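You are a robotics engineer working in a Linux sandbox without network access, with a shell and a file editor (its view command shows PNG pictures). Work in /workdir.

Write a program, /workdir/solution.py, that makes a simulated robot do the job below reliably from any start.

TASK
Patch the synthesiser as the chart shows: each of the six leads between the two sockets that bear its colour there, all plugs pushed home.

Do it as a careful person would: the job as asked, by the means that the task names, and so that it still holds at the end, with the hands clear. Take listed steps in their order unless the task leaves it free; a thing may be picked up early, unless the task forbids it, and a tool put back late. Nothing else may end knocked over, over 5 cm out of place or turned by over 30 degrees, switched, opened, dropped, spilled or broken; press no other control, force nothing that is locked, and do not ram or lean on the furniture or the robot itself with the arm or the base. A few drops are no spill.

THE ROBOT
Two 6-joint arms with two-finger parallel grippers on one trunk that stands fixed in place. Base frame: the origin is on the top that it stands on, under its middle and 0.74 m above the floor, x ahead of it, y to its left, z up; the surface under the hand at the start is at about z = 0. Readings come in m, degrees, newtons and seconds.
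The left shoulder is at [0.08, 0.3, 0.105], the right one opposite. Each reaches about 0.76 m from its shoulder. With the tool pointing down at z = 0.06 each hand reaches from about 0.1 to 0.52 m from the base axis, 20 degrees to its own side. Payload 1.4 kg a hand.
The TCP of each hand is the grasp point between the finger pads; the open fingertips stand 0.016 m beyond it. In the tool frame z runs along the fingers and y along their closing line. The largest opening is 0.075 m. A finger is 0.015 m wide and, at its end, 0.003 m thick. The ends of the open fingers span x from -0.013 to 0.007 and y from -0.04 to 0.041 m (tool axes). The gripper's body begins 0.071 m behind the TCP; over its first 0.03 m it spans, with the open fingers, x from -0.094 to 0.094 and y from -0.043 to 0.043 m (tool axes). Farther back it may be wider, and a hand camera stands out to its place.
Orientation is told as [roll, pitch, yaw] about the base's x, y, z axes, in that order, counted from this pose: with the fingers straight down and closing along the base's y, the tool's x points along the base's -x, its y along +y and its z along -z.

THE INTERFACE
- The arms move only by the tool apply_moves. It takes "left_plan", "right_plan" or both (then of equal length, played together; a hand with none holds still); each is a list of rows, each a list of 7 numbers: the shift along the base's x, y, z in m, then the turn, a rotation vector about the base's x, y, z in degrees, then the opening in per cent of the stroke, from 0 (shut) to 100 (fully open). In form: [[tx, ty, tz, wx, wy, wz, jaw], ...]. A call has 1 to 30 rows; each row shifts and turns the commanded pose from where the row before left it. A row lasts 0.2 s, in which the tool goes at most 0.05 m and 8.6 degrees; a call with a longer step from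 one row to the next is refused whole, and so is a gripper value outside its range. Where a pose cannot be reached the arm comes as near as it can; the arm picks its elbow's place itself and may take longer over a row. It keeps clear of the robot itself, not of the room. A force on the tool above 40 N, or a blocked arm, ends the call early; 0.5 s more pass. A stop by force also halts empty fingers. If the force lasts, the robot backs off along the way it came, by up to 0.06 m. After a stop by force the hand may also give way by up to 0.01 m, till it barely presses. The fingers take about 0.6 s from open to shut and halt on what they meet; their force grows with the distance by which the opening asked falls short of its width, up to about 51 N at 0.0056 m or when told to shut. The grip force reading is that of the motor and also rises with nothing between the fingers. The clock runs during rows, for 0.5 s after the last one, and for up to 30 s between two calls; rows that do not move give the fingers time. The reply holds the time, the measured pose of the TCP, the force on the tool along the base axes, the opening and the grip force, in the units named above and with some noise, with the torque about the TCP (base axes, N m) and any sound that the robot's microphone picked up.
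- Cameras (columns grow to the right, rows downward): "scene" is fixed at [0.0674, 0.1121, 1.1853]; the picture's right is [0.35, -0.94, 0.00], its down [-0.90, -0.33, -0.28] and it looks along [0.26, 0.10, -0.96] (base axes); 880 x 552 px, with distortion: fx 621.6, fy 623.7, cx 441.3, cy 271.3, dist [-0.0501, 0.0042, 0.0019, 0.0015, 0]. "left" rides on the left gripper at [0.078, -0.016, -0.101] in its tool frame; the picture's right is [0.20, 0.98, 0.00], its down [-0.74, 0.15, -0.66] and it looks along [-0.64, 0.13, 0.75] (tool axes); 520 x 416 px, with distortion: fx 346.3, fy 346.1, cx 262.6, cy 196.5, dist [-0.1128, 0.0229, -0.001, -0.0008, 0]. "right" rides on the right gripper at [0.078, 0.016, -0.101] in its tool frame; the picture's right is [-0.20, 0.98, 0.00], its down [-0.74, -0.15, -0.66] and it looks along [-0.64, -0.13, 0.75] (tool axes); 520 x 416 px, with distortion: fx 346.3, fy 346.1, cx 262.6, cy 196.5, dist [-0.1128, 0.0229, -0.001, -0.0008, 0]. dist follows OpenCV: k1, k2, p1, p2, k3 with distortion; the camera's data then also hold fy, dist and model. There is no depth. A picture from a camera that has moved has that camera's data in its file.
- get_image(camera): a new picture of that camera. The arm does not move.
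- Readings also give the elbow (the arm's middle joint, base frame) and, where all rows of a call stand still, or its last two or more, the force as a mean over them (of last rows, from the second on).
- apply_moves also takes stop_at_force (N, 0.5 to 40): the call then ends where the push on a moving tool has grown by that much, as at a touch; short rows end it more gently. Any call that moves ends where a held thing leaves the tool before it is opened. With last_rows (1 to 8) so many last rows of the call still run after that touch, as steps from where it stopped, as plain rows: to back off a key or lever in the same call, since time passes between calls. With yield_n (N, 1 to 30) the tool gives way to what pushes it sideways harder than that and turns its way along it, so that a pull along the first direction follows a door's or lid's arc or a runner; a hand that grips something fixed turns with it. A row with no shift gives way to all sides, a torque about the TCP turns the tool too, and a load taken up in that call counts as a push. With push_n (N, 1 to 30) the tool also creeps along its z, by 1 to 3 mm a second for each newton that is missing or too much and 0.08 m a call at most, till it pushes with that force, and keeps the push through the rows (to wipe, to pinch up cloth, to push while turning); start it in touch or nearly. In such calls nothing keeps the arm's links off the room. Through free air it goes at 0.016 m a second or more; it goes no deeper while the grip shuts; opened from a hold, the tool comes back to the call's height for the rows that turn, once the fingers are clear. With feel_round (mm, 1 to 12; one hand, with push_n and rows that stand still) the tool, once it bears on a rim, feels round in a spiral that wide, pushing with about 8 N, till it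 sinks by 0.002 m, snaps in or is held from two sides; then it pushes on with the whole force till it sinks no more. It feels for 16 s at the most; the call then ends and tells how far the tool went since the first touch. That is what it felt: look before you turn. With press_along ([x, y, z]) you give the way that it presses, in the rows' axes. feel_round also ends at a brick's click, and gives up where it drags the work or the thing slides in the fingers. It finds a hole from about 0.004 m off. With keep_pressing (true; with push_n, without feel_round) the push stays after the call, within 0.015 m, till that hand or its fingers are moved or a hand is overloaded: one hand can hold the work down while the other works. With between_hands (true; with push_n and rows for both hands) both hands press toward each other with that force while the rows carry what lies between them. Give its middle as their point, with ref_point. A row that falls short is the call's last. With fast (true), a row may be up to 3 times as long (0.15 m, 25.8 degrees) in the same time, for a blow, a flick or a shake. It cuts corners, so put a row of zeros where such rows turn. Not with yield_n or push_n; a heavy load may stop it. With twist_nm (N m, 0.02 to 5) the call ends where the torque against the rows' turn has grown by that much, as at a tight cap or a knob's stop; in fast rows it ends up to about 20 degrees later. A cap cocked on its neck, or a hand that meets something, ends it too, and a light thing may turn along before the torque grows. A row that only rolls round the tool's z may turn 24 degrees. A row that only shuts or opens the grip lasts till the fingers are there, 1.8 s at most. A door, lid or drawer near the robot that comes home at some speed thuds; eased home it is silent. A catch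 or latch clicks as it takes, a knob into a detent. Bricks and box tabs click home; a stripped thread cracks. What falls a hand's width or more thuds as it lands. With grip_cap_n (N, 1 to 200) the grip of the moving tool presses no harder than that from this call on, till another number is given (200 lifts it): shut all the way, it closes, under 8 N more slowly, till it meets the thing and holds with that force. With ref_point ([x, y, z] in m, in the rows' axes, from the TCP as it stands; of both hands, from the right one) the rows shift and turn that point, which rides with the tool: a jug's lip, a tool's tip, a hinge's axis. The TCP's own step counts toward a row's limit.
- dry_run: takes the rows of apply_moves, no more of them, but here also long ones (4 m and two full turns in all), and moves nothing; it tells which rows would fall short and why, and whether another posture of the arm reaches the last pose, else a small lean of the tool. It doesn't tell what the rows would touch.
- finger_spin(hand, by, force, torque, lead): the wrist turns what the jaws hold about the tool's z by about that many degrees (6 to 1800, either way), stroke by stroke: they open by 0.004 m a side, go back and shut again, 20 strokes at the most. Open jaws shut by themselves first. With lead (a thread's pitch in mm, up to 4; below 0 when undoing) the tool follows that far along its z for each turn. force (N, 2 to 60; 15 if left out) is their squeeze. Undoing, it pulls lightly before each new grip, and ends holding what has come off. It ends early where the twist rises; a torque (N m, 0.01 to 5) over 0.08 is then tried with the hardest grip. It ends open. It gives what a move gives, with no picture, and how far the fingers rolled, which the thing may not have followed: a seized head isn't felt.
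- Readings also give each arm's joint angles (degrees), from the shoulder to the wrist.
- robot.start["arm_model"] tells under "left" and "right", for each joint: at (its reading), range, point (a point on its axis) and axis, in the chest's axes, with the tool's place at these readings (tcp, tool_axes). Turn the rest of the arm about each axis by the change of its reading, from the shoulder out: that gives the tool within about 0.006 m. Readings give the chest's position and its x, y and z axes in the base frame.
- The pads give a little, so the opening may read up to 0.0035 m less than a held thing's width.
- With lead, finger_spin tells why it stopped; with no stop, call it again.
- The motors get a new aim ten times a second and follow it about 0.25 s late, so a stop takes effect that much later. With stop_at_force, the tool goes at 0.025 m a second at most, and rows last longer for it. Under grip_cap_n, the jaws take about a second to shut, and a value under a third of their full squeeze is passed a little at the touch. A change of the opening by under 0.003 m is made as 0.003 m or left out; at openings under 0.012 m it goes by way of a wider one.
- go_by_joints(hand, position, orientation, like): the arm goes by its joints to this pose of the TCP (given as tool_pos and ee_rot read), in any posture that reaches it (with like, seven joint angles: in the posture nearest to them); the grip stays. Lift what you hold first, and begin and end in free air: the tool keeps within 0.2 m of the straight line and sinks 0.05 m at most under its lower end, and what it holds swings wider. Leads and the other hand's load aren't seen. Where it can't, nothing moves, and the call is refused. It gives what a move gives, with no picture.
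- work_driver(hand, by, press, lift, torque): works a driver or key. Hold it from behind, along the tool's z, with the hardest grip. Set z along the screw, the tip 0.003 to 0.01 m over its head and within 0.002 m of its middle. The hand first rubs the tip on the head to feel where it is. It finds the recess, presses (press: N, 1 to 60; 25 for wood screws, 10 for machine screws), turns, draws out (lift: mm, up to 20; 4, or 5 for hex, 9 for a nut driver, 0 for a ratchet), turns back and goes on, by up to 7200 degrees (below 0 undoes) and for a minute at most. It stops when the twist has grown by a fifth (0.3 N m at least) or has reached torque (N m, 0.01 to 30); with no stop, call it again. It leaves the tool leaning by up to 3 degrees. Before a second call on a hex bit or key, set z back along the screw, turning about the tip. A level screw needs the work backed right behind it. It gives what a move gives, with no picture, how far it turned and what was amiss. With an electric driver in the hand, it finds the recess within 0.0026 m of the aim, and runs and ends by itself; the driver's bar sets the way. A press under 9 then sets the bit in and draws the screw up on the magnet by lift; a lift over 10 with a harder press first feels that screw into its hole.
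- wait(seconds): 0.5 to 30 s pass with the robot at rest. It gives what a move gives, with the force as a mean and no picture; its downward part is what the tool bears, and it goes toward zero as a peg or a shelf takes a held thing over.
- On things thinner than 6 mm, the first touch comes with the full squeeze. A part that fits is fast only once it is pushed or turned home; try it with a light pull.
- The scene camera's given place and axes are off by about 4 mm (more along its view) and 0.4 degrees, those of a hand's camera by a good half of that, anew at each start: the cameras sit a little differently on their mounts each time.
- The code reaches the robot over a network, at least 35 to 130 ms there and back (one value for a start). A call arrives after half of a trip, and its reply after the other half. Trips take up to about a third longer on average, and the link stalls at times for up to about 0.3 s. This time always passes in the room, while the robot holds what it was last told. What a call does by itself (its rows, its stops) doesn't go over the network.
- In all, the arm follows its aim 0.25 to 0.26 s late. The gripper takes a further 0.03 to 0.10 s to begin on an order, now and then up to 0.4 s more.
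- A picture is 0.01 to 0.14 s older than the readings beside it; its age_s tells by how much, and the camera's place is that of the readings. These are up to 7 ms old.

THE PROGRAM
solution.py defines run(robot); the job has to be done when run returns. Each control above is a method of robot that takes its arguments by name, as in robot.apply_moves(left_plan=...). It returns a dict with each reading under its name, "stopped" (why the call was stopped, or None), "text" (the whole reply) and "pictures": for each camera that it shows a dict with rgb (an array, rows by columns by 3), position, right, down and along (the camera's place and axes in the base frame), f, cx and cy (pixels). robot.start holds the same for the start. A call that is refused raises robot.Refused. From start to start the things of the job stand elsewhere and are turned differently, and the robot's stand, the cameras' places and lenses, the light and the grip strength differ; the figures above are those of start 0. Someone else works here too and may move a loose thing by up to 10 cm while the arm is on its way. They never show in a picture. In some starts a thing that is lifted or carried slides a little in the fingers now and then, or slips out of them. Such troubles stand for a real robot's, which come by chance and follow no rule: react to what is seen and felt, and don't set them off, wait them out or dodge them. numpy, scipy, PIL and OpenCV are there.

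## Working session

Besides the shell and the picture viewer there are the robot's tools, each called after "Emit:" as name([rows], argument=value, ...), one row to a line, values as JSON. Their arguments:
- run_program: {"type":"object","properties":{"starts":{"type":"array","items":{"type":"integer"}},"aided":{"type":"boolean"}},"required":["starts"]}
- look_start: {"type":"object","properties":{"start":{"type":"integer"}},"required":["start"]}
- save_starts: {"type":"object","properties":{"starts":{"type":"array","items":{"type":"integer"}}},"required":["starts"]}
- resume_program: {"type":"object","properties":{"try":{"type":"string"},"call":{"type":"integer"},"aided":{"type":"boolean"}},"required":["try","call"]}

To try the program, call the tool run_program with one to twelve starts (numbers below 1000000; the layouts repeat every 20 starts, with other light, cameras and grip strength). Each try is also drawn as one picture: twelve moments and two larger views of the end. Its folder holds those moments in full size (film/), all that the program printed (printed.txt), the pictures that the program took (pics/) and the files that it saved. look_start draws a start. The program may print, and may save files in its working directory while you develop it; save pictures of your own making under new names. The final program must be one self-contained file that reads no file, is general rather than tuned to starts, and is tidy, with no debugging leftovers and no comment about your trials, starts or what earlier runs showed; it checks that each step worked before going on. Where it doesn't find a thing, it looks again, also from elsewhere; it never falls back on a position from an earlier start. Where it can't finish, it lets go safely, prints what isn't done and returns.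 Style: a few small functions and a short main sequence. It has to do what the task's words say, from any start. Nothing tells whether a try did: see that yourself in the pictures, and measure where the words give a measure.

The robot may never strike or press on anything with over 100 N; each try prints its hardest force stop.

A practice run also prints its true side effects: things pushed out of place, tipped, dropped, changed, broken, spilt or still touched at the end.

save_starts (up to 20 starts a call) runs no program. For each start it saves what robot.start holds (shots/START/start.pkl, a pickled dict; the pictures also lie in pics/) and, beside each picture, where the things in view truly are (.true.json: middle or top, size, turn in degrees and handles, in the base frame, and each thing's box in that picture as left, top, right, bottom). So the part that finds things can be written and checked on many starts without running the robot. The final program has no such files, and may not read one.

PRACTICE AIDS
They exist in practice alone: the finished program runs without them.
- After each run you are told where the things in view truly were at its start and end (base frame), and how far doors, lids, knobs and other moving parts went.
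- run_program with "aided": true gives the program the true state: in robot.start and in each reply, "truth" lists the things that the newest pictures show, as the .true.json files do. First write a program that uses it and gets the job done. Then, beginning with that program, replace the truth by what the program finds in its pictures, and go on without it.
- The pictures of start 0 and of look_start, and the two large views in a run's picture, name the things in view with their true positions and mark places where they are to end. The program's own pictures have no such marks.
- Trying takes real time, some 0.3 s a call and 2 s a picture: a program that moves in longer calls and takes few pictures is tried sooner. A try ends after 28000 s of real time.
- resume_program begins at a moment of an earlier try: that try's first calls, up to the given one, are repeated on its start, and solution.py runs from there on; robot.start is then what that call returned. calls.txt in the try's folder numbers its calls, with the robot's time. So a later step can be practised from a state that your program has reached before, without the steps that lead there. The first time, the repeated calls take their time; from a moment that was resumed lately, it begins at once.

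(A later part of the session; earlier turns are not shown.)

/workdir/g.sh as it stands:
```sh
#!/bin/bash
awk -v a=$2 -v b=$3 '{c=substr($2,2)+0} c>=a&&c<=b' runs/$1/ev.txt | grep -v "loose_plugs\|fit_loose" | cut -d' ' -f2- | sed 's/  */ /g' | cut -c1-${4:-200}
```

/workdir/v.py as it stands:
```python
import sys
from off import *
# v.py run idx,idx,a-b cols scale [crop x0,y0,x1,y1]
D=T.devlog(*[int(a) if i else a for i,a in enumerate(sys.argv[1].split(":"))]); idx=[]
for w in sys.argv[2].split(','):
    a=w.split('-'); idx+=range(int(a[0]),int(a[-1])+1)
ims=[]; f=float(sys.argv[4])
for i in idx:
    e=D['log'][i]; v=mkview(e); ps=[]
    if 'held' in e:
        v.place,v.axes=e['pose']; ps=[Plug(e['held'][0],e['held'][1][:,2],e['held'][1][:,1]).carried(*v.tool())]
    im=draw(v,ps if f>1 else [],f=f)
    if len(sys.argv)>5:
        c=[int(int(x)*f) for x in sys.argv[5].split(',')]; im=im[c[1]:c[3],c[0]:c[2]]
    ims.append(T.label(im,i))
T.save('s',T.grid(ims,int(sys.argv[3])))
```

View /workdir/tmp/s.png

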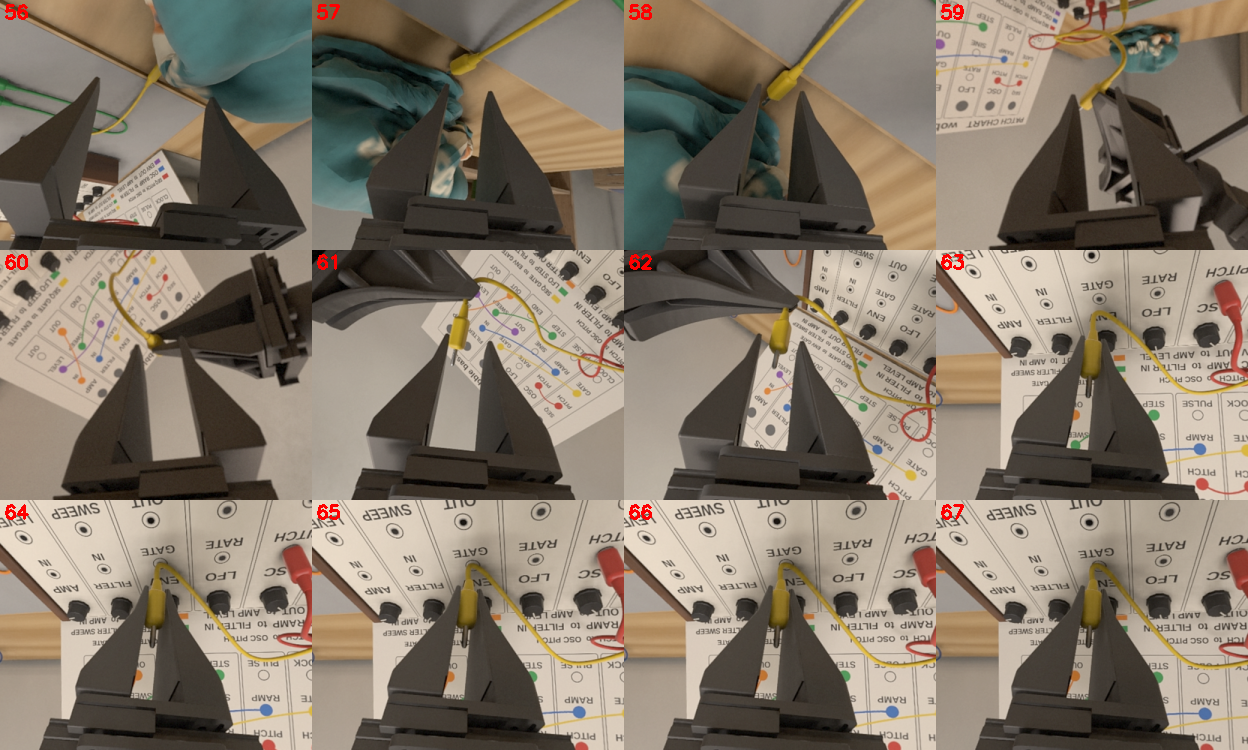

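```bash
cd /workdir && grep -n "^def \|^class \|    def " p2_see.py && sed -n '/^def held_plug/,/^def [a-gi-z]/p' p2_see.py && for r in 050 052 055 061; do python3 sum.py $r | grep -o '.\{0,25\}b\{2,\}.\{0,60\}' | grep -v "^c[0-9]* blue" | cut -c1-140; done
```

```text
22:def blur(image, sigma):
26:def ramp(x):
30:def peaks(score, least, spacing):
35:def refined(score, row, column):
41:def crisp(rgb):
50:def tint(rgb):
56:def hue_gap(a, b):
60:class View:
63:    def __init__(self, arm, camera):
77:    def tool(self):
82:    def pixels(self, points):
86:    def at_height(self, pixel, z):
90:    def scale(self, point):
94:    def hide_fingers(self, p, R, width):
102:    def shows(self, points):
107:    def flat(self, image, corner, across, down, size):
112:    def colour(self, colour):
126:def socket_place(column, row):
130:def socket_marks(view, around):
143:def lattice(marks):
159:def sight_grid(view, origin, leeway):
180:    def doubt(shift):
190:class Synth:
193:    def __init__(self, origin):
199:    def point(self, local):
202:    def local(self, points):
205:    def socket(self, socket):
208:    def outside(self, points, box):
213:    def ground(self, points):
217:    def intrusion(self, points):
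225:    def calibrate(self, arms):
230:        def adopt(x):
236:        def misfit(x):
250:    def on_panel(self, view, image, margin=0):
254:    def print_on_panel(self, view, margin=0):
261:    def learn_panel(self, arms):
272:    def locate(self, view):
293:        def misfit(x):
305:    def in_place(self, view):
309:    def seek(self, view):
327:def chart_tints(view, synth):
342:    def spots(points, layouts):
355:def pair_up(tints):
366:def ring(place, half, radius):
375:class Plug:
378:    def __init__(self, middle, axis, flat=None):
384:    def moved(self, shift, swing=0.0, dip=0.0):
388:    def carried(self, p, R):
392:    def shifted(self, by):
395:    def angle(self):
399:    def parts(self):
402:    def depth(self, view, pixels):
413:class Pair(Plug):
416:    def parts(self):
420:class Patch:
423:    def __init__(self, view, colour, colours, middle, size=0.036, hidden=0.0):
438:    def misfit(self, plug, softness=1.5):
441:    def cost(self, plug, softness=1.5):
444:    def match(self, plug):
453:def fit_plug(patches, plug_at, count, beliefs=lambda plug: []):
455:    def misfit(x, softness):
465:def fit_loose_plug(views, colour, synth, guess):
469:    def rests(plug):
480:def refit(view, colour, synth, guess, pivot, sure, stiffness):
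490:    def varied(x):
494:    def beliefs(plug):
499:    def rough(x):
508:def thick_spots(view, colour, synth):
527:def loose_plugs(view, colour, synth):
548:def in_fingers(grip, width=0.0):
555:def held_plug(view, colour, synth, guess, on_panel=False):
564:    def plug_at(x):
577:def crossed(view, synth, socket):
584:def gap_under(view, synth, socket):
def held_plug(view, colour, synth, guess, on_panel=False):
    """The plug in the fingers, in tool axes, by its front edge; `guess` if that is hidden.

    The view tells the plug's distance only where its pin is known to stand `on_panel`."""
    p, R = view.tool()
    start = guess.carried(p, R)
    across = frame(start.middle - view.place, view.axes[:, 0])[:, :2]
    patch = Patch(view, colour, synth.colours, p - 0.014 * across[:, 1], 0.014, hidden=1)

    def plug_at(x):
        shift = across @ x * 0.002
        if on_panel:
            tip, eye = synth.local(start.tip + shift)[2], synth.local(view.place)[2]
            shift += (start.tip + shift - view.place) * tip / (eye - tip)
        return start.shifted(shift)

    first = min(np.outer(range(-5, 6), (0, 1)), key=lambda x: patch.cost(plug_at(x), 4))
    plug = fit_plug([patch], lambda x: plug_at(first + x), 2)
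    sharpness = min(patch.cost(plug.shifted(across[:, 1] * way)) for way in (-0.002, 0.002)) - patch.cost(plug)
    return guess.shifted((plug.middle - start.middle) @ R) if sharpness > 0.115 and patch.match(plug) > 0.4 else guess


def crossed(view, synth, socket):
42 25] h170 d30 La90 M122bbbbb-4.6 push4 s-0.5 => (31) 1827/3242
rw03 v215lH(9,1,-2)t2m.86bbbbb-3.3 push18 s-0.7 => (51) 1784/3316
3] h-178 d1 La90l12 M299.bbbb-7.2 push1 s-2.4 g2.0 => (22) 1158/1969
v160lH(0,7,3)t3m.77 lw152bbbbb-0.7|bbb-0.8|bbbbb-1.0|bbbbb-0.2|b....2.5|(3.9,-2.2)bbbb-0.4
|bbbbb-4.2 push10 s-0.1 ginf => (40) 1099/3372
23 v212lH(7,-1,-2)t2m.95.bb..-6.0 push4 s-0.3 g2.0 => (42) 1600/4290
m.77 v61lH(7,-1,-6)t2m.66bbbbb-0.0|bbbbb-6.8 push30! pull2-4.5|bbbbb-11.2 push30! pull2-6.
2|bbbbb-12.6 push30! pull2-9.8|bbb-11.0 push30! pull2-10.6|bbbbb-12
.8 push30! pull2-9.6|bbb-9.8 push30! pull2-9.6|bbbbb-12.9 push30! pull2-11.0|bb???-1
 0)b.b-1.7-1.0|(5.3,11.0)bbbb-4.5 push2 push7! g-0.5 => (30) 1450/3129
```

```bash
cd /workdir && ./g.sh 061_start216 587 912 170 | cut -c1-170 | head -120
```

```text
c587 v145 gap_under (4, 1) 1.5 T0
c587 v145 let_go 1.5
c587 v145 plug_in ===== green (4, 1)
c587 v145 ----- start orange
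c592 v147 measure ok [ 255. -115. 18.] h-179 d-1
c595 v148 refit lL d[-0.4 0.6 -1. ] t2 m0.86 [ 256. -116. 18.] h-180 d-3 err[-4. 3. -2.] T90/180 q[-55 16 18 27 -9 -62]
c597 v149 refit lL d[-0.1 -1.5 0.1] t1 m0.88 [ 256. -114. 18.] h-180 d-1 err[-4. 2. -2.] T90/180 q[-63 44 -30 72 8 -64]
c600 v149 grip left w0.011
c601 v149 take left a100 l0 w0.011
c601 v149 best_meetings span229 [250. -50. 220.] h160 d-5 [250. -50. 220.] h-73 d41
c605 v150 refit rH d[-1. 0.2 0.7] t3 m0.91 [249. -49. 218.] h158 d-8 err[ 1. -2. -2.] T96/165 q[ 27 -30 24 55 34 64]
c607 v151 refit rH d[-0.1 1.2 0.3] t1 m0.94 [249. -48. 218.] h160 d-8 q[ 67 -37 30 48 -26 97]
c610 v151 grip right w0.002
c616 v152 refit lH d[ 8.2 -0.4 -4.6] t2 m0.86 [249. -52. 227.] h-74 d38 q[-59 -29 35 19 3 -41]
c618 v153 refit lH d[-0.7 -0.2 -0.1] t3 m0.90 [249. -51. 226.] h-74 d41 q[-60 -22 28 26 9 -71]
c621 v153 grip left w0.0111
c627 v154 in_place NO
c629 v155 seek True [367.3 89.4 61. ]
c631 v156 in_place NO
c631 v156 held_plug orange [ 0.8 0.5 -0.2] tip(5, 0)[-2.9 0.7 27.5] sw16
c633 v157 held_plug orange [ 0.8 0.8 -0.2] tip(5, 0)[-3.3 2.3 6.5] sw15
c635 v158 held_plug orange [ 0.8 0.8 -0.2] tip(5, 0)[-2.8 2.1 7. ] sw15
c637 v159 held_plug orange [ 0.9 0.9 -0.2] tip(5, 0)[-1.8 1.3 7. ] sw15
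c639 v160 held_plug orange [ 0.9 0.8 -0.1] tip(5, 0)[ 0.5 -1. 4.5] sw15
c641 v160 rock 14 1.6: -2.2/6 False
c645 v160 rock 14 3.9: 2.2/9 1.6/10 False
c646 v161 held_plug orange [ 0.9 0.8 -0.1] tip(5, 0)[6.1 8.9 2.3] sw14 NOLOC PANEL BLIND
c649 v162 held_plug orange [ 1. 1.1 -0.1] tip(5, 0)[-1. 2.7 8.5] sw14
c651 v163 held_plug orange [ 0.8 0.6 -0.2] tip(5, 0)[-2.6 0.6 5.1] sw15
c653 v164 held_plug orange [ 0.8 0.6 -0.2] tip(5, 0)[-2.1 0. 3.7] sw15
c655 v165 held_plug orange [ 0.8 0.6 -0.2] tip(5, 0)[-1.7 -0.3 1.9] sw15
c657 v165 rock 14 3.5: 2.6/7 False
c658 v166 held_plug orange [-1.8 1.3 4.6] tip(5, 0)[ 3.5 -3.1 -0. ] sw16 PANEL
c661 v167 held_plug orange [-1.9 1.3 4.5] tip(5, 0)[-4.9 2.7 4.3] sw15
c663 v168 held_plug orange [-1.7 1.3 4.7] tip(5, 0)[-2.1 -0.3 10.4] sw15
c665 v169 held_plug orange [-1.9 1.3 4.5] tip(5, 0)[-2.9 0.5 3. ] sw15
c667 v170 held_plug orange [-1.9 1.3 4.5] tip(5, 0)[-2.6 0.5 2.8] sw15
c669 v170 rock 14 3.8: -0.8/7 False
c670 v171 held_plug orange [-1.2 1.1 3.1] tip(5, 0)[-2.2 0.6 -0. ] sw15 PANEL
c673 v172 held_plug orange [-1. 1.3 3.2] tip(5, 0)[-3. 1.2 6.2] sw15
c675 v173 held_plug orange [-0.8 1.2 3.3] tip(5, 0)[ 0.5 -1.6 8.2] sw15
c677 v174 held_plug orange [-1. 1.1 3.2] tip(5, 0)[-0.1 -1.3 2.2] sw15
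c679 v175 held_plug orange [-1. 1.1 3.3] tip(5, 0)[ 0.1 -1. 2.3] sw15
c681 v175 rock 14 3.0: -3.9/6 False
c711 v175 rock 19 -3.9: -8.9/10 -10.0/12 -10.6/9 -11.0/9 -10.8/15 -10.9/14 -10.9/14 -11.1/14 -10.7/17 -10.9/12 -11.2/10 -13.3/12 -13.7/10 -13.8/10 -13.8/10 -13.8/7 -13.4/
c722 v175 rock -10 -14.8: -12.3/-6 -12.1/-9 -11.9/-9 -11.6/-7 -10.2/-3 -10.1/-4 -9.9/-2 -9.5/-2 -9.5/-4 -10.1/-8 7.4/-1 True
c726 v175 rock 14 8.9: -0.6/4 -2.0/6 False
c727 v176 held_plug orange [-1. 1.6 1.8] tip(5, 0)[ 1.4 11.5 0. ] sw14 PANEL
c730 v177 held_plug orange [-1. 1.3 1.9] tip(5, 0)[-0.1 4.1 10.9] sw14 NOLOC
c732 v178 held_plug orange [-1.2 1. 1.8] tip(5, 0)[0.2 0. 5.5] sw15 NOLOC
c734 v179 held_plug orange [-1.2 1. 1.8] tip(5, 0)[0.1 1. 1.7] sw15 NOLOC BLIND
c735 v179 rock 14 1.4: 0.1/10 False
c736 v180 held_plug orange [-1.2 1. 1.8] tip(5, 0)[-0.2 0.9 0.8] sw15 NOLOC PANEL BLIND
c739 v181 held_plug orange [-0.9 0.9 2. ] tip(5, 0)[-3.1 3.1 6.5] sw15
c741 v182 held_plug orange [-0.9 1.4 1.9] tip(5, 0)[ 1.1 -3.8 11.3] sw15 NOLOC
c743 v183 held_plug orange [-1. 1. 1.9] tip(5, 0)[-3.3 -0.4 0.3] sw15
c745 v184 held_plug orange [-1. 1. 1.9] tip(5, 0)[-2.4 -1.2 3.5] sw15
c747 v184 rock 14 4.7: 0.8/8 False
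c748 v185 held_plug orange [-1. 1. 1.9] tip(5, 0)[-0.9 -2.5 -0. ] sw15 PANEL
c751 v186 held_plug orange [-1. 0.9 1.9] tip(5, 0)[-4. 0.7 4.6] sw15
c753 v187 held_plug orange [-0.9 1.4 1.8] tip(5, 0)[ 1.1 -2.4 10.2] sw15 NOLOC
c755 v188 held_plug orange [-1. 1. 1.9] tip(5, 0)[-3.7 1.1 0.1] sw15
c757 v189 held_plug orange [-1. 1.3 1.8] tip(5, 0)[ 3.1 -0.1 7.8] sw15 NOLOC
c759 v189 rock 14 1.1: 0.2/5 False
c760 v190 held_plug orange [-1. 1.3 1.8] tip(5, 0)[-2.3 2.7 0.2] sw15 PANEL BLIND
c763 v191 held_plug orange [-1. 1.1 1.9] tip(5, 0)[-7.5 3.6 4. ] sw15
c765 v192 held_plug orange [-1. 1.4 1.8] tip(5, 0)[ 0.2 -0.8 10.7] sw15 NOLOC
c767 v193 held_plug orange [-1. 1.4 1.8] tip(5, 0)[-2.7 1.6 1.9] sw15 NOLOC BLIND
c768 v193 rock 14 1.2: -0.0/7 False
c769 v194 held_plug orange [-1. 1.4 1.8] tip(5, 0)[-5.6 2.6 -0.4] sw15 PANEL BLIND
c772 v195 held_plug orange [-1. 1.4 1.8] tip(5, 0)[-0.2 -0.6 10.6] sw15 NOLOC
c774 v196 held_plug orange [-1. 1. 1.9] tip(5, 0)[ 1.7 -1.2 5.5] sw15 NOLOC
c775 v196 rock 14 4.9: -3.9/5 False
c779 v196 rock 14 3.8: 0.1/8 -0.3/8 False
c780 v197 held_plug orange [-0.9 1.4 1.9] tip(5, 0)[ 0. 10.7 0. ] sw14 PANEL
c783 v198 held_plug orange [-1.1 1.2 1.8] tip(5, 0)[-3.3 5.2 9.2] sw15
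c785 v199 held_plug orange [-1. 1. 1.9] tip(5, 0)[1.3 2.5 4.8] sw15 NOLOC
c787 v200 held_plug orange [-1. 1. 1.9] tip(5, 0)[-0.3 2.7 2.7] sw15
c789 v201 held_plug orange [-1. 1. 1.9] tip(5, 0)[-0.3 2.8 2.6] sw15
c791 v201 rock 14 4.0: -0.0/7 False
c792 v202 held_plug orange [-1.8 1.3 3.2] tip(5, 0)[ 5.1 0. -0. ] sw15 NOLOC PANEL
c795 v203 held_plug orange [-1.9 1.2 3.1] tip(5, 0)[-4.8 1.2 3.5] sw15
c797 v204 held_plug orange [-1.6 1.3 3.3] tip(5, 0)[-0.2 -5. 12.1] sw15 NOLOC
c799 v205 held_plug orange [-1.7 1.2 3.2] tip(5, 0)[-4.7 -0.2 -1. ] sw15
c801 v206 held_plug orange [-1.7 1.5 3.2] tip(5, 0)[ 1.2 -5.3 8.2] sw15 NOLOC
c803 v206 rock 14 0.2: -0.8/7 False
c804 v207 held_plug orange [-1.7 1.5 3.2] tip(5, 0)[-4.7 -0.1 0. ] sw16 PANEL BLIND
c805 v207 PRINT Lead between sockets (5, 0) and (4, 2): the pin did not go into the socket.
c810 v207 lay left a22 at [238. 9. 30.]
c810 v207 ----- start orange
c814 v209 measure ok [237. 8. 19.] h6 d-4
c817 v210 refit lL d[-0.2 -0.1 -0.8] t1 m0.91 [236. 8. 19.] h7 d-3 q[-68 11 16 63 2 105]
c819 v211 refit lL d[-0.3 0.4 -1.1] t4 m0.89 [235. 8. 19.] h7 d-4 q[-66 13 17 60 -1 107]
c822 v211 grip left w0.0112
c823 v211 take left a90 l0 w0.0112
c823 v211 best_meetings span210 [250. -50. 220.] h164 d-3 [250. -50. 220.] h-73 d41
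c828 v212 refit rH d[3.7 1. 2.7] t7 m0.90 [248. -47. 225.] h158 d-7 err[ 0. -1. -3.] T98/151 q[ 29 -24 14 64 31 58]
c830 v213 refit rH d[0.7 1.7 0.3] t2 m0.92 [248. -46. 225.] h160 d-7 q[ 68 -31 21 56 -26 97]
c833 v213 grip right w0.002
c839 v214 refit lH d[ 7.7 0.2 -2.8] t4 m0.84 [250. -52. 226.] h-75 d37 q[-58 -29 34 20 2 -41]
c841 v215 refit lH d[-0.3 0.5 0.2] t2 m0.87 [250. -52. 225.] h-74 d39 q[-59 -23 31 23 8 -71]
c844 v215 grip left w0.0121
c850 v216 in_place NO
c852 v217 seek True [367.3 89.4 61. ]
c854 v218 held_plug orange [-0.4 -0. -0.9] tip(4, 0)[-17.9 -0.6 33.1] sw12 BLIND
c856 v219 held_plug orange [-0.1 -0.1 -0.7] tip(5, 0)[-3.8 5.7 8.8] sw14
c858 v220 held_plug orange [-0.1 -0.2 -0.7] tip(5, 0)[-0.5 2.3 5.2] sw14
c860 v221 held_plug orange [-0. -0. -0.7] tip(5, 0)[-2.5 -0.1 4.7] sw15
c862 v222 held_plug orange [-0.1 -0.1 -0.7] tip(5, 0)[-1.4 -1.1 4.6] sw15
c864 v222 rock 14 4.4: 3.5/6 False
c865 v223 held_plug orange [-2.4 0.6 3.3] tip(5, 0)[ 2.7 -2.8 0. ] sw15 PANEL
c868 v224 held_plug orange [-2.4 0.5 3.4] tip(5, 0)[-2.8 1.9 5.3] sw15
c870 v225 held_plug orange [-2.4 0.5 3.4] tip(5, 0)[ 0.3 -1.3 9.8] sw15
c872 v226 held_plug orange [-2.4 0.6 3.4] tip(5, 0)[-1.6 0.8 -0.2] sw15
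c874 v227 held_plug orange [-2.4 0.5 3.3] tip(5, 0)[-0.6 -0.5 3.8] sw15
c876 v227 rock 14 5.3: -3.3/4 False
c882 v227 ! None ['heard: snap']
c882 v227 rock 19 -3.3: -8.3/9 -9.9/11 -10.6/11 -10.7/10 -10.8/14 -14.4/13 True
c886 v227 rock 19 -14.4: -13.6/8 -14.1/10 -13.9/14 -14.4/10 False
c890 v228 gap_under (5, 0) 0.5
```

```bash
cd /workdir && python3 v.py 061_start216 177-184 4 0.6; sed -n 250,325p p2_see.py; sed -n '/^def push_axes/,/^def [a-oq-z]/p' p3_plan.py
```

```text
    def on_panel(self, view, image, margin=0):
        corner = self.point(MAP_CORNER - (X + Y) * margin * MAP_PIXEL)
        return view.flat(image, corner, *self.axes.T[:2] * MAP_PIXEL, np.add(MAP_SIZE, 2 * margin))

    def print_on_panel(self, view, margin=0):
        """The panel's lettering from above, free of light and shade, and where it is in sight."""
        grey = self.on_panel(view, view.rgb.mean(2), margin)
        paper = blur(cv2.dilate(grey, np.ones((15, 15))), 5)
        bare = view.open * (sum(view.colour(colour) for colour in self.colours) < 0.3)
        return grey / (paper + 1), cv2.erode(self.on_panel(view, bare, margin), np.ones((3, 3))) > 0.99

    def learn_panel(self, arms):
        """Make a map of the empty panel and take each camera's white from it."""
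        prints = [self.print_on_panel(view) for view, _ in self.sightings]
        weights = [seen * view.scale(self.origin) ** 4 for (_, seen), (view, _) in zip(prints, self.sightings)]
        total = sum(weights) + 1
        self.map = ((sum(w * image for w, (image, _) in zip(weights, prints)) + 1) / total).astype(np.float32)
        for arm in arms:
            white = np.median(np.concatenate([self.on_panel(view, view.rgb)[seen] for (_, seen), (view, _)
                                              in zip(prints, self.sightings) if view.arm is arm]), axis=0)
            arm.white = white / white.mean()

    def locate(self, view):
        """Put the view's pose right by the lettering between the cables; gives the share of it that agrees."""
        image, seen = self.print_on_panel(view)
        half, reach, lettered, points, matches = 14, 12, 0, [], []
        for row, column in itertools.product(*(range(half, n - half, half) for n in image.shape)):
            patch = np.s_[row - half:row + half + 1, column - half:column + half + 1]
            top, left = max(row - half - reach, 0), max(column - half - reach, 0)
            if not seen[patch].all() or image[patch].std() < 0.07:
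                continue
            lettered += 1
            region = self.map[top:row + half + reach + 1, left:column + half + reach + 1]
            score = cv2.matchTemplate(region, image[patch], cv2.TM_CCOEFF_NORMED)
            i, j = np.unravel_index(score.argmax(), score.shape)
            if score[i, j] > 0.75 and 0 < i < score.shape[0] - 1 and 0 < j < score.shape[1] - 1:
                points.append([*np.add(refined(score, i, j), [left + half, top + half]), 0])
                matches.append([column, row, 0])
        if len(points) < 4:
            return 0
        points, matches = (self.point(MAP_CORNER + np.array(a) * MAP_PIXEL) for a in (points, matches))
        pixels, place, axes = view.pixels(matches), view.place, view.axes

        def misfit(x):
            view.place, view.axes = place + x[:3] * 0.002, turn(x[3:] * 0.4) @ axes
            return np.r_[x, (view.pixels(points) - pixels).ravel() / 0.5]

        rough = least_squares(misfit, np.zeros(6), loss="soft_l1").x
        misses = misfit(least_squares(misfit, rough, loss="cauchy").x)[6:].reshape(-1, 2)
        agreeing = (np.linalg.norm(misses, axis=1) < 2).sum()
        if agreeing >= max(4, len(points) / 2):
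            return agreeing / max(lettered, 18)
        view.place, view.axes = place, axes
        return 0

    def in_place(self, view):
        """Whether the view shows the panel where it is thought to be. Its sockets alone also agree one column off."""
        return self.locate(view) > 0.4

    def seek(self, view):
        """Make sure of the panel's place, or find it anew after a push; False if it does not show."""
        if self.in_place(view):
            return True
        origin, axes, margin, fits = self.origin, self.axes, 240, []
        for swing in np.arange(-30, 31, 1.5):
            self.axes = turn(Z * swing) @ axes
            image, seen = self.print_on_panel(view, margin)
            scores = cv2.matchTemplate(blur(np.where(seen, image, 1), 2), blur(self.map, 2), cv2.TM_CCOEFF_NORMED)
            _, score, _, at = cv2.minMaxLoc(scores)
            fits.append((score, self.point(np.r_[np.subtract(at, margin), 0] * MAP_PIXEL), self.axes))
        _, self.origin, self.axes = max(fits, key=lambda fit: fit[0])
        if self.in_place(view):
            return True
        self.origin, self.axes = origin, axes
        return False

def push_axes(arm, synth, held, socket):
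    """The tool's axes that hold the plug square over this socket, with room to push, rock and see it."""
    things, target, plans = fixtures(synth), synth.socket(socket), []
    for swing in range(-90, 91, 15):
        R = frame(-synth.axes[:, 2], turn(Z * swing) @ -arm.outward(target)) @ turn(-Y * held.angle())
        poses = [(target + Z * z - R @ held.tip, R) for z in (-0.014, 0.015, 0.045)]
        room = min(arm.slack(target - Z * (PUSH / STIFFNESS + 0.01) - tilted @ held.tip, tilted)
                   for tilted in (R @ turn(Y * tilt) for tilt in (-6, 6)))
        sight = np.linspace(target, arm.camera_pose(*poses[1])[0], 20)[:13, :2]
        hidden = sum(max(0, 2 - np.linalg.norm(sight - synth.socket(other)[:2], axis=1).min() / 0.01)
                     for other in synth.plugged)
        plans.append((risk(arm, synth, things, poses, 0.022) + max(0, 1 - room / 2) + hidden + (swing / 60) ** 2, R))
    cost, R = cheapest(plans)
    if cost == np.inf:
        raise Trouble("the socket is out of reach")
    return R


def upright_grip(arm, synth, sockets):
```

View /workdir/tmp/s.png

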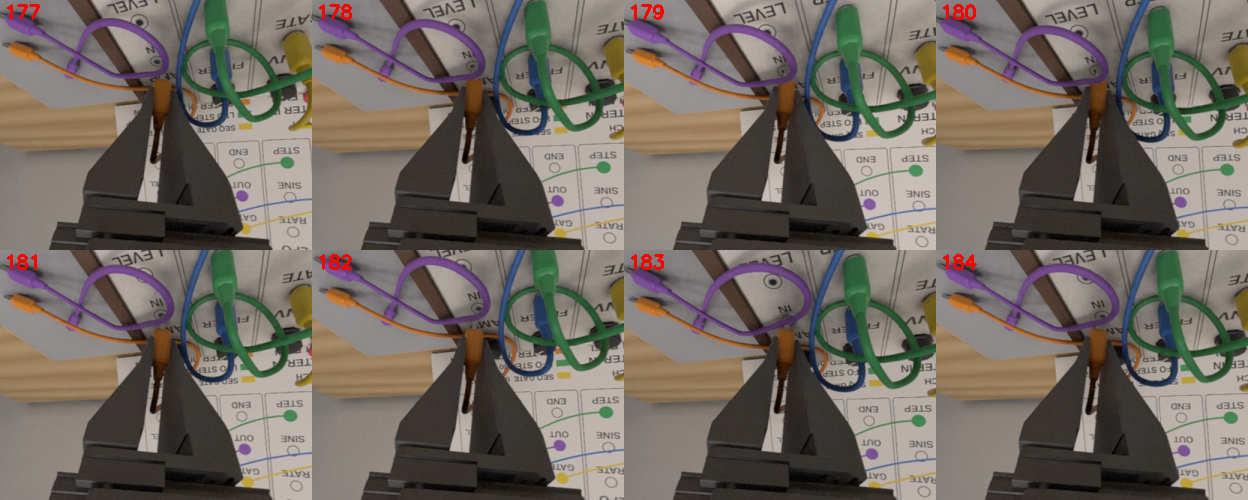

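```bash
cd /workdir && sed -n 58,124p p2_see.py; cat off.py | head -60; grep -n "  ! stopped\|PRINT" runs/061_start237/ev.txt runs/061_start233/ev.txt runs/061_start223/ev.txt | cut -c1-400
```

```text
class View:
    """An undistorted picture of a hand camera and where it was taken from."""

    def __init__(self, arm, camera):
        self.arm = arm
        self.K = np.array([[camera["f"], 0, camera["cx"]], [0, camera["fy"], camera["cy"]], [0, 0, 1]])
        self.size = camera["rgb"].shape[1::-1]
        maps = cv2.initUndistortRectifyMap(self.K, np.array(camera["dist"]), None, self.K, self.size, cv2.CV_32FC1)
        self.rgb = cv2.remap(camera["rgb"], *maps, cv2.INTER_CUBIC).astype(np.float32)
        R = camera_axes(camera) @ arm.mount[1].T
        self.read = camera["position"] - R @ arm.mount[0], R
        self.place, self.axes = arm.camera_pose(*arm.true_pose(self.read))
        self.open = np.ones(self.size[::-1], np.float32)          # 1 where no gripper hides the room
        self.open[int(0.77 * self.size[1]):] = 0
        self.hide_fingers(*self.tool(), arm.width)
        self.masks, self.tints = {}, None

    def tool(self):
        offset, axes = self.arm.camera_pose(np.zeros(3), np.eye(3))
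        R = self.axes @ axes.T
        return self.place - R @ offset, R

    def pixels(self, points):
        seen = (points - self.place) @ self.axes @ self.K.T
        return seen[..., :2] / np.maximum(seen[..., 2:], 1e-3)

    def at_height(self, pixel, z):
        ray = self.axes @ np.linalg.solve(self.K, np.r_[pixel, 1])
        return self.place + ray * (z - self.place[2]) / min(ray[2], -1e-3)

    def scale(self, point):
        """Pixels per metre at this point."""
        return self.K[0, 0] / max((point - self.place) @ self.axes[:, 2], 1e-3)

    def hide_fingers(self, p, R, width):
        for finger in finger_points(width):
            for station in range(len(finger) - 1):
                corners = self.pixels(p + finger[station:station + 2].reshape(-1, 3) @ R.T)
                outline = cv2.convexHull(np.clip(corners, -5000, 5000).astype(np.int32))
                cv2.fillConvexPoly(self.open, outline, 0)
                cv2.polylines(self.open, [outline], True, 0, 6)

    def shows(self, points):
        pixels = np.clip(self.pixels(points), 0, np.subtract(self.size, 1)).astype(int)
        inside = ((pixels > 8) & (pixels < np.subtract(self.size, 8))).all(-1)
        return inside & (self.open[pixels[..., 1], pixels[..., 0]] > 0)

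    def flat(self, image, corner, across, down, size):
        """`image` as it lies on a plane; `across` and `down` are the steps of one pixel there."""
        H = self.K @ self.axes.T @ np.column_stack([across, down, corner - self.place])
        return cv2.warpPerspective(image, H, size, flags=cv2.INTER_LINEAR | cv2.WARP_INVERSE_MAP)

    def colour(self, colour):
        """How surely each pixel has this lead's colour, from 0 to 1."""
        if self.tints is None:
            self.tints = tint(crisp(self.rgb) / self.arm.white.astype(np.float32))
        if colour not in self.masks:
            tints, light = self.tints, self.rgb.max(2)
            woody = hue_gap(colour, np.exp(1j * np.radians(WOOD_HUE))) < 40
            least, hues = (0.7, 12) if woody else (0.5, 24)
            least *= np.interp(light, (165, 245), (1, 0.7))          # bright colours come out paler
            mask = ramp((abs(tints) / abs(colour) - least) / 0.15) * ramp((hues - hue_gap(tints, colour)) / 3)
            self.masks[colour] = blur((mask * (light > 5)).astype(np.float32), 0.6)
        return self.masks[colour]

import time,sys
exec(open('/workdir/p1_arm.py').read()); exec(open('/workdir/p2_see.py').read())
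import tools as T
np.set_printoptions(precision=4,suppress=True,linewidth=200)
def mkview(e,D=None):
    a=Arm.__new__(Arm); a.name=e['cam']; a.foot=e['foot']; a.mount=e['mount']; a.width=e['width']
    a.errors=D['errors'][a.name] if D else e['errors']; a.white=D['white'][a.name] if D else e['white']
    a.errors=np.r_[a.errors,0,0,0][:15]
    v=View(a,e['pic']); v.truth=e['truth']; return v
def mksynth(D):
    s=Synth(D['origin']); s.axes=D['axes']; s.map=D['map']; s.colours=list(D.get('colours',[])); return s
def cname(c):
    h=np.angle(c,deg=True)%360
    return min({'red':28,'orange':54,'yellow':79,'green':170,'blue':245,'purple':305}.items(),key=lambda kv:abs(kv[1]-h))[0]
def draw(view,plugs,im=None,f=1):
    im=np.clip(255*(np.clip(view.rgb,0,255)/255)**0.7,0,255).astype(np.uint8) if im is None else im
    if f!=1: im=T.small(im,f)
    for p in plugs:
        for part in p.parts():
            h=cv2.convexHull((((view.pixels(part)+0.5)*f-0.5)*16).astype(np.int32)); cv2.polylines(im,[h],True,(255,255,255),1,cv2.LINE_AA,4)
        cv2.circle(im,tuple(((view.pixels(p.tip)+0.5)*f-0.5).astype(int).tolist()),2,(255,0,255),-1)
    return im
COL={n:complex(m*np.exp(1j*np.radians(h))) for n,h,m in (('red',32,.47),('orange',56,.43),('yellow',80,.39),('green',165,.32),('blue',-108,.38),('purple',-62,.27))}
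runs/061_start237/ev.txt:179:837/1650 c374 v100   ! stopped in row 3 (left hand): the force on the tool passed its limit at 40 N (the readings are from after the stop); the commanded pose is now the measured one ['heard: snap', 'stopped in row 3 (left hand): the force on the tool passed its limit at 40 N (the readings are from after the stop); the commanded pose is now the measured one'] [0.3471, 
runs/061_start237/ev.txt:219:999/1934 c447 v116 PRINT Lead between sockets (2, 2) and (4, 1): the plug does not lie as it seemed to.
runs/061_start237/ev.txt:347:1582/2992 c697 v173   ! stopped in row 8 (right hand): the force on the tool passed its limit at 40 N (the readings are from after the stop) (hand on the other arm); the commanded pose is now the measured one ['stopped in row 8 (right hand): the force on the tool passed its limit at 40 N (the readings are from after the stop) (hand on the other arm); the commanded pose
runs/061_start237/ev.txt:348:1582/2992 c697 v173 PRINT Lead between sockets (3, 1) and (5, 1): the right arm stopped short.
runs/061_start233/ev.txt:112:611/1279 c248 v64 PRINT Lead between sockets (0, 1) and (3, 0): the plug slipped out.
runs/061_start233/ev.txt:159:800/1675 c351 v98   ! stopped in row 6 (left hand): the force on the tool passed its limit at 40 N (the readings are from after the stop); the commanded pose is now the measured one ['heard: snap', 'stopped in row 6 (left hand): the force on the tool passed its limit at 40 N (the readings are from after the stop); the commanded pose is now the measured one'] [0.3559, 0
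runs/061_start223/ev.txt:332:1531/3045 c699 v175   ! stopped in row 8 (left hand): the force on the tool passed its limit at 40 N (the readings are from after the stop); the commanded pose is now the measured one ['heard: snap', 'stopped in row 8 (left hand): the force on the tool passed its limit at 40 N (the readings are from after the stop); the commanded pose is now the measured one'] [0.3161,
runs/061_start223/ev.txt:334:1541/3081 c703 v175   ! stopped in row 9 (left hand): the force on the tool passed its limit at 40 N (the readings are from after the stop); the commanded pose is now the measured one ['stopped in row 9 (left hand): the force on the tool passed its limit at 40 N (the readings are from after the stop); the commanded pose is now the measured one'] [0.3155, 0.0231, 0.092]
```

```bash
cd /workdir && for r in 050 052 055 061; do python3 sum.py $r | grep  "push[0-9]*! pull" | awk '{n=gsub(/! pull/,"! pull"); print n, substr($0,1,30), substr($0,length($0)-70)}'; done; grep -c NOLOC runs/061*/ev.txt runs/055*/ev.txt | tr '\n' ' '
```

```text
4 c154 yellow: v44[220 568 18] h 0! pull2....-10.9 <stopped in row 3 (left hand): the force on the too> 
1 c871 purple: v224[285 -210 17] a-65 M121.....-8.0 push30! pull6....-6.4 push19 s-0.1 => (31) 2010/4019
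1 c635 orange: v152[245 -113 17] push30! pull6-1.8|(-0.3,11.0)..-4.3 push11 s-0.1 g2.0 => (50) 1449/4220
1 c587 orange: v148[256 -116 18] 2.5).?.?0.2|b.??-0.0|b??-3.90.1|(0.0,10.7).?..-0.0|(5.1,0.0).?.?-0.8|b 
10 c204 yellow: v57[414 550 15] h  pull2-9.0|b????-12.6 push30! pull2-3.0|b????-12.5 push30! pull2-8.5|b 
runs/061_start208/ev.txt:0 runs/061_start216/ev.txt:16 runs/061_start221/ev.txt:0 runs/061_start223/ev.txt:0 runs/061_start224/ev.txt:0 runs/061_start225/ev.txt:0 runs/061_start226/ev.txt:0 runs/061_start231/ev.txt:0 runs/061_start233/ev.txt:0 runs/061_start235/ev.txt:14 runs/061_start237/ev.txt:0 runs/061_start238/ev.txt:0 runs/055_start200/ev.txt:0 runs/055_start201/ev.txt:0 runs/055_start202/ev.txt:0 runs/055_start207/ev.txt:0 runs/055_start208/ev.txt:0 runs/055_start209/ev.txt:0 runs/055_start210/ev.txt:0 runs/055_start212/ev.txt:0 runs/055_start213/ev.txt:0 runs/055_start214/ev.txt:0 runs/055_start216/ev.txt:28 runs/055_start219/ev.txt:0 
```

```bash
cd /workdir && ./g.sh 061_start237 668 704 420; grep -l "other arm" runs/0[456]*/ev.txt; python3 v.py 061_start237 166-173 4 0.6; sed -n 690,700p runs/061_start237/calls.txt | cut -c1-260
```

```text
c668 v167 lay right a-75 at [277. -63. 15.]
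c675 v169 measure ok [276. -60. 15.] h121 d-2
c678 v170 refit lL d[-2.1 -4.6 -2.1] t4 m0.91 [281. -59. 17.] h119 d2 err[-2. -6. -5.] T90/121 q[-75 41 -22 69 31 -11]
c680 v171 refit lL d[-0. 2. -0.5] t9 m0.92 [279. -60. 17.] h120 d11 err[-1. -4. -5.] T90/121 q[-60 32 -10 55 0 2]
c683 v171 grip left w0.0109
c684 v171 take left a100 l0 w0.0109
c684 v171 best_meetings span206 [300. -50. 220.] h153 d-8 [300. -50. 220.] h-73 d41
c688 v172 refit rH d[-1.4 0.9 3.4] t14 m0.90 [297. -50. 221.] h142 d-15 err[ 3. 0. -4.] T104/162 q[ 28 -12 3 67 25 66]
c690 v173 refit rH d[ 1.5 -1. -0.3] t2 m0.94 [298. -50. 223.] h140 d-17 err[ 5. -1. -4.] T104/162 q[ 58 -13 3 68 -22 108]
c693 v173 grip right w0.0025
c697 v173 ! stopped in row 8 (right hand): the force on the tool passed its limit at 40 N (the readings are from after the stop) (hand on the other arm); the commanded pose is now the measured one ['stopped in row 8 (right hand): the force on the tool passed its limit at 40 N (the readings are from after the stop) (hand on the other arm); the commanded pose is now the measured one'] [0.2671, 0.0038, 0.2809] [-78.5, -
c697 v173 PRINT Lead between sockets (3, 1) and (5, 1): the right arm stopped short.
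c704 v173 lay right a122 at [ 365. -120. 15.]
c704 v173 ----- start purple
runs/044_start7/ev.txt
runs/052_start13/ev.txt
runs/052_start19/ev.txt
runs/061_start237/ev.txt
690 1567.3 s get_image
691 1569.7 s apply_moves
692 1571.2 s apply_moves
693 1572.2 s apply_moves
694 1573.0 s apply_moves
695 1575.2 s apply_moves
696 1579.8 s apply_moves
697 1581.8 s apply_moves
698 1586.2 s apply_moves
699 1587.6 s apply_moves
700 1597.6 s apply_moves
```

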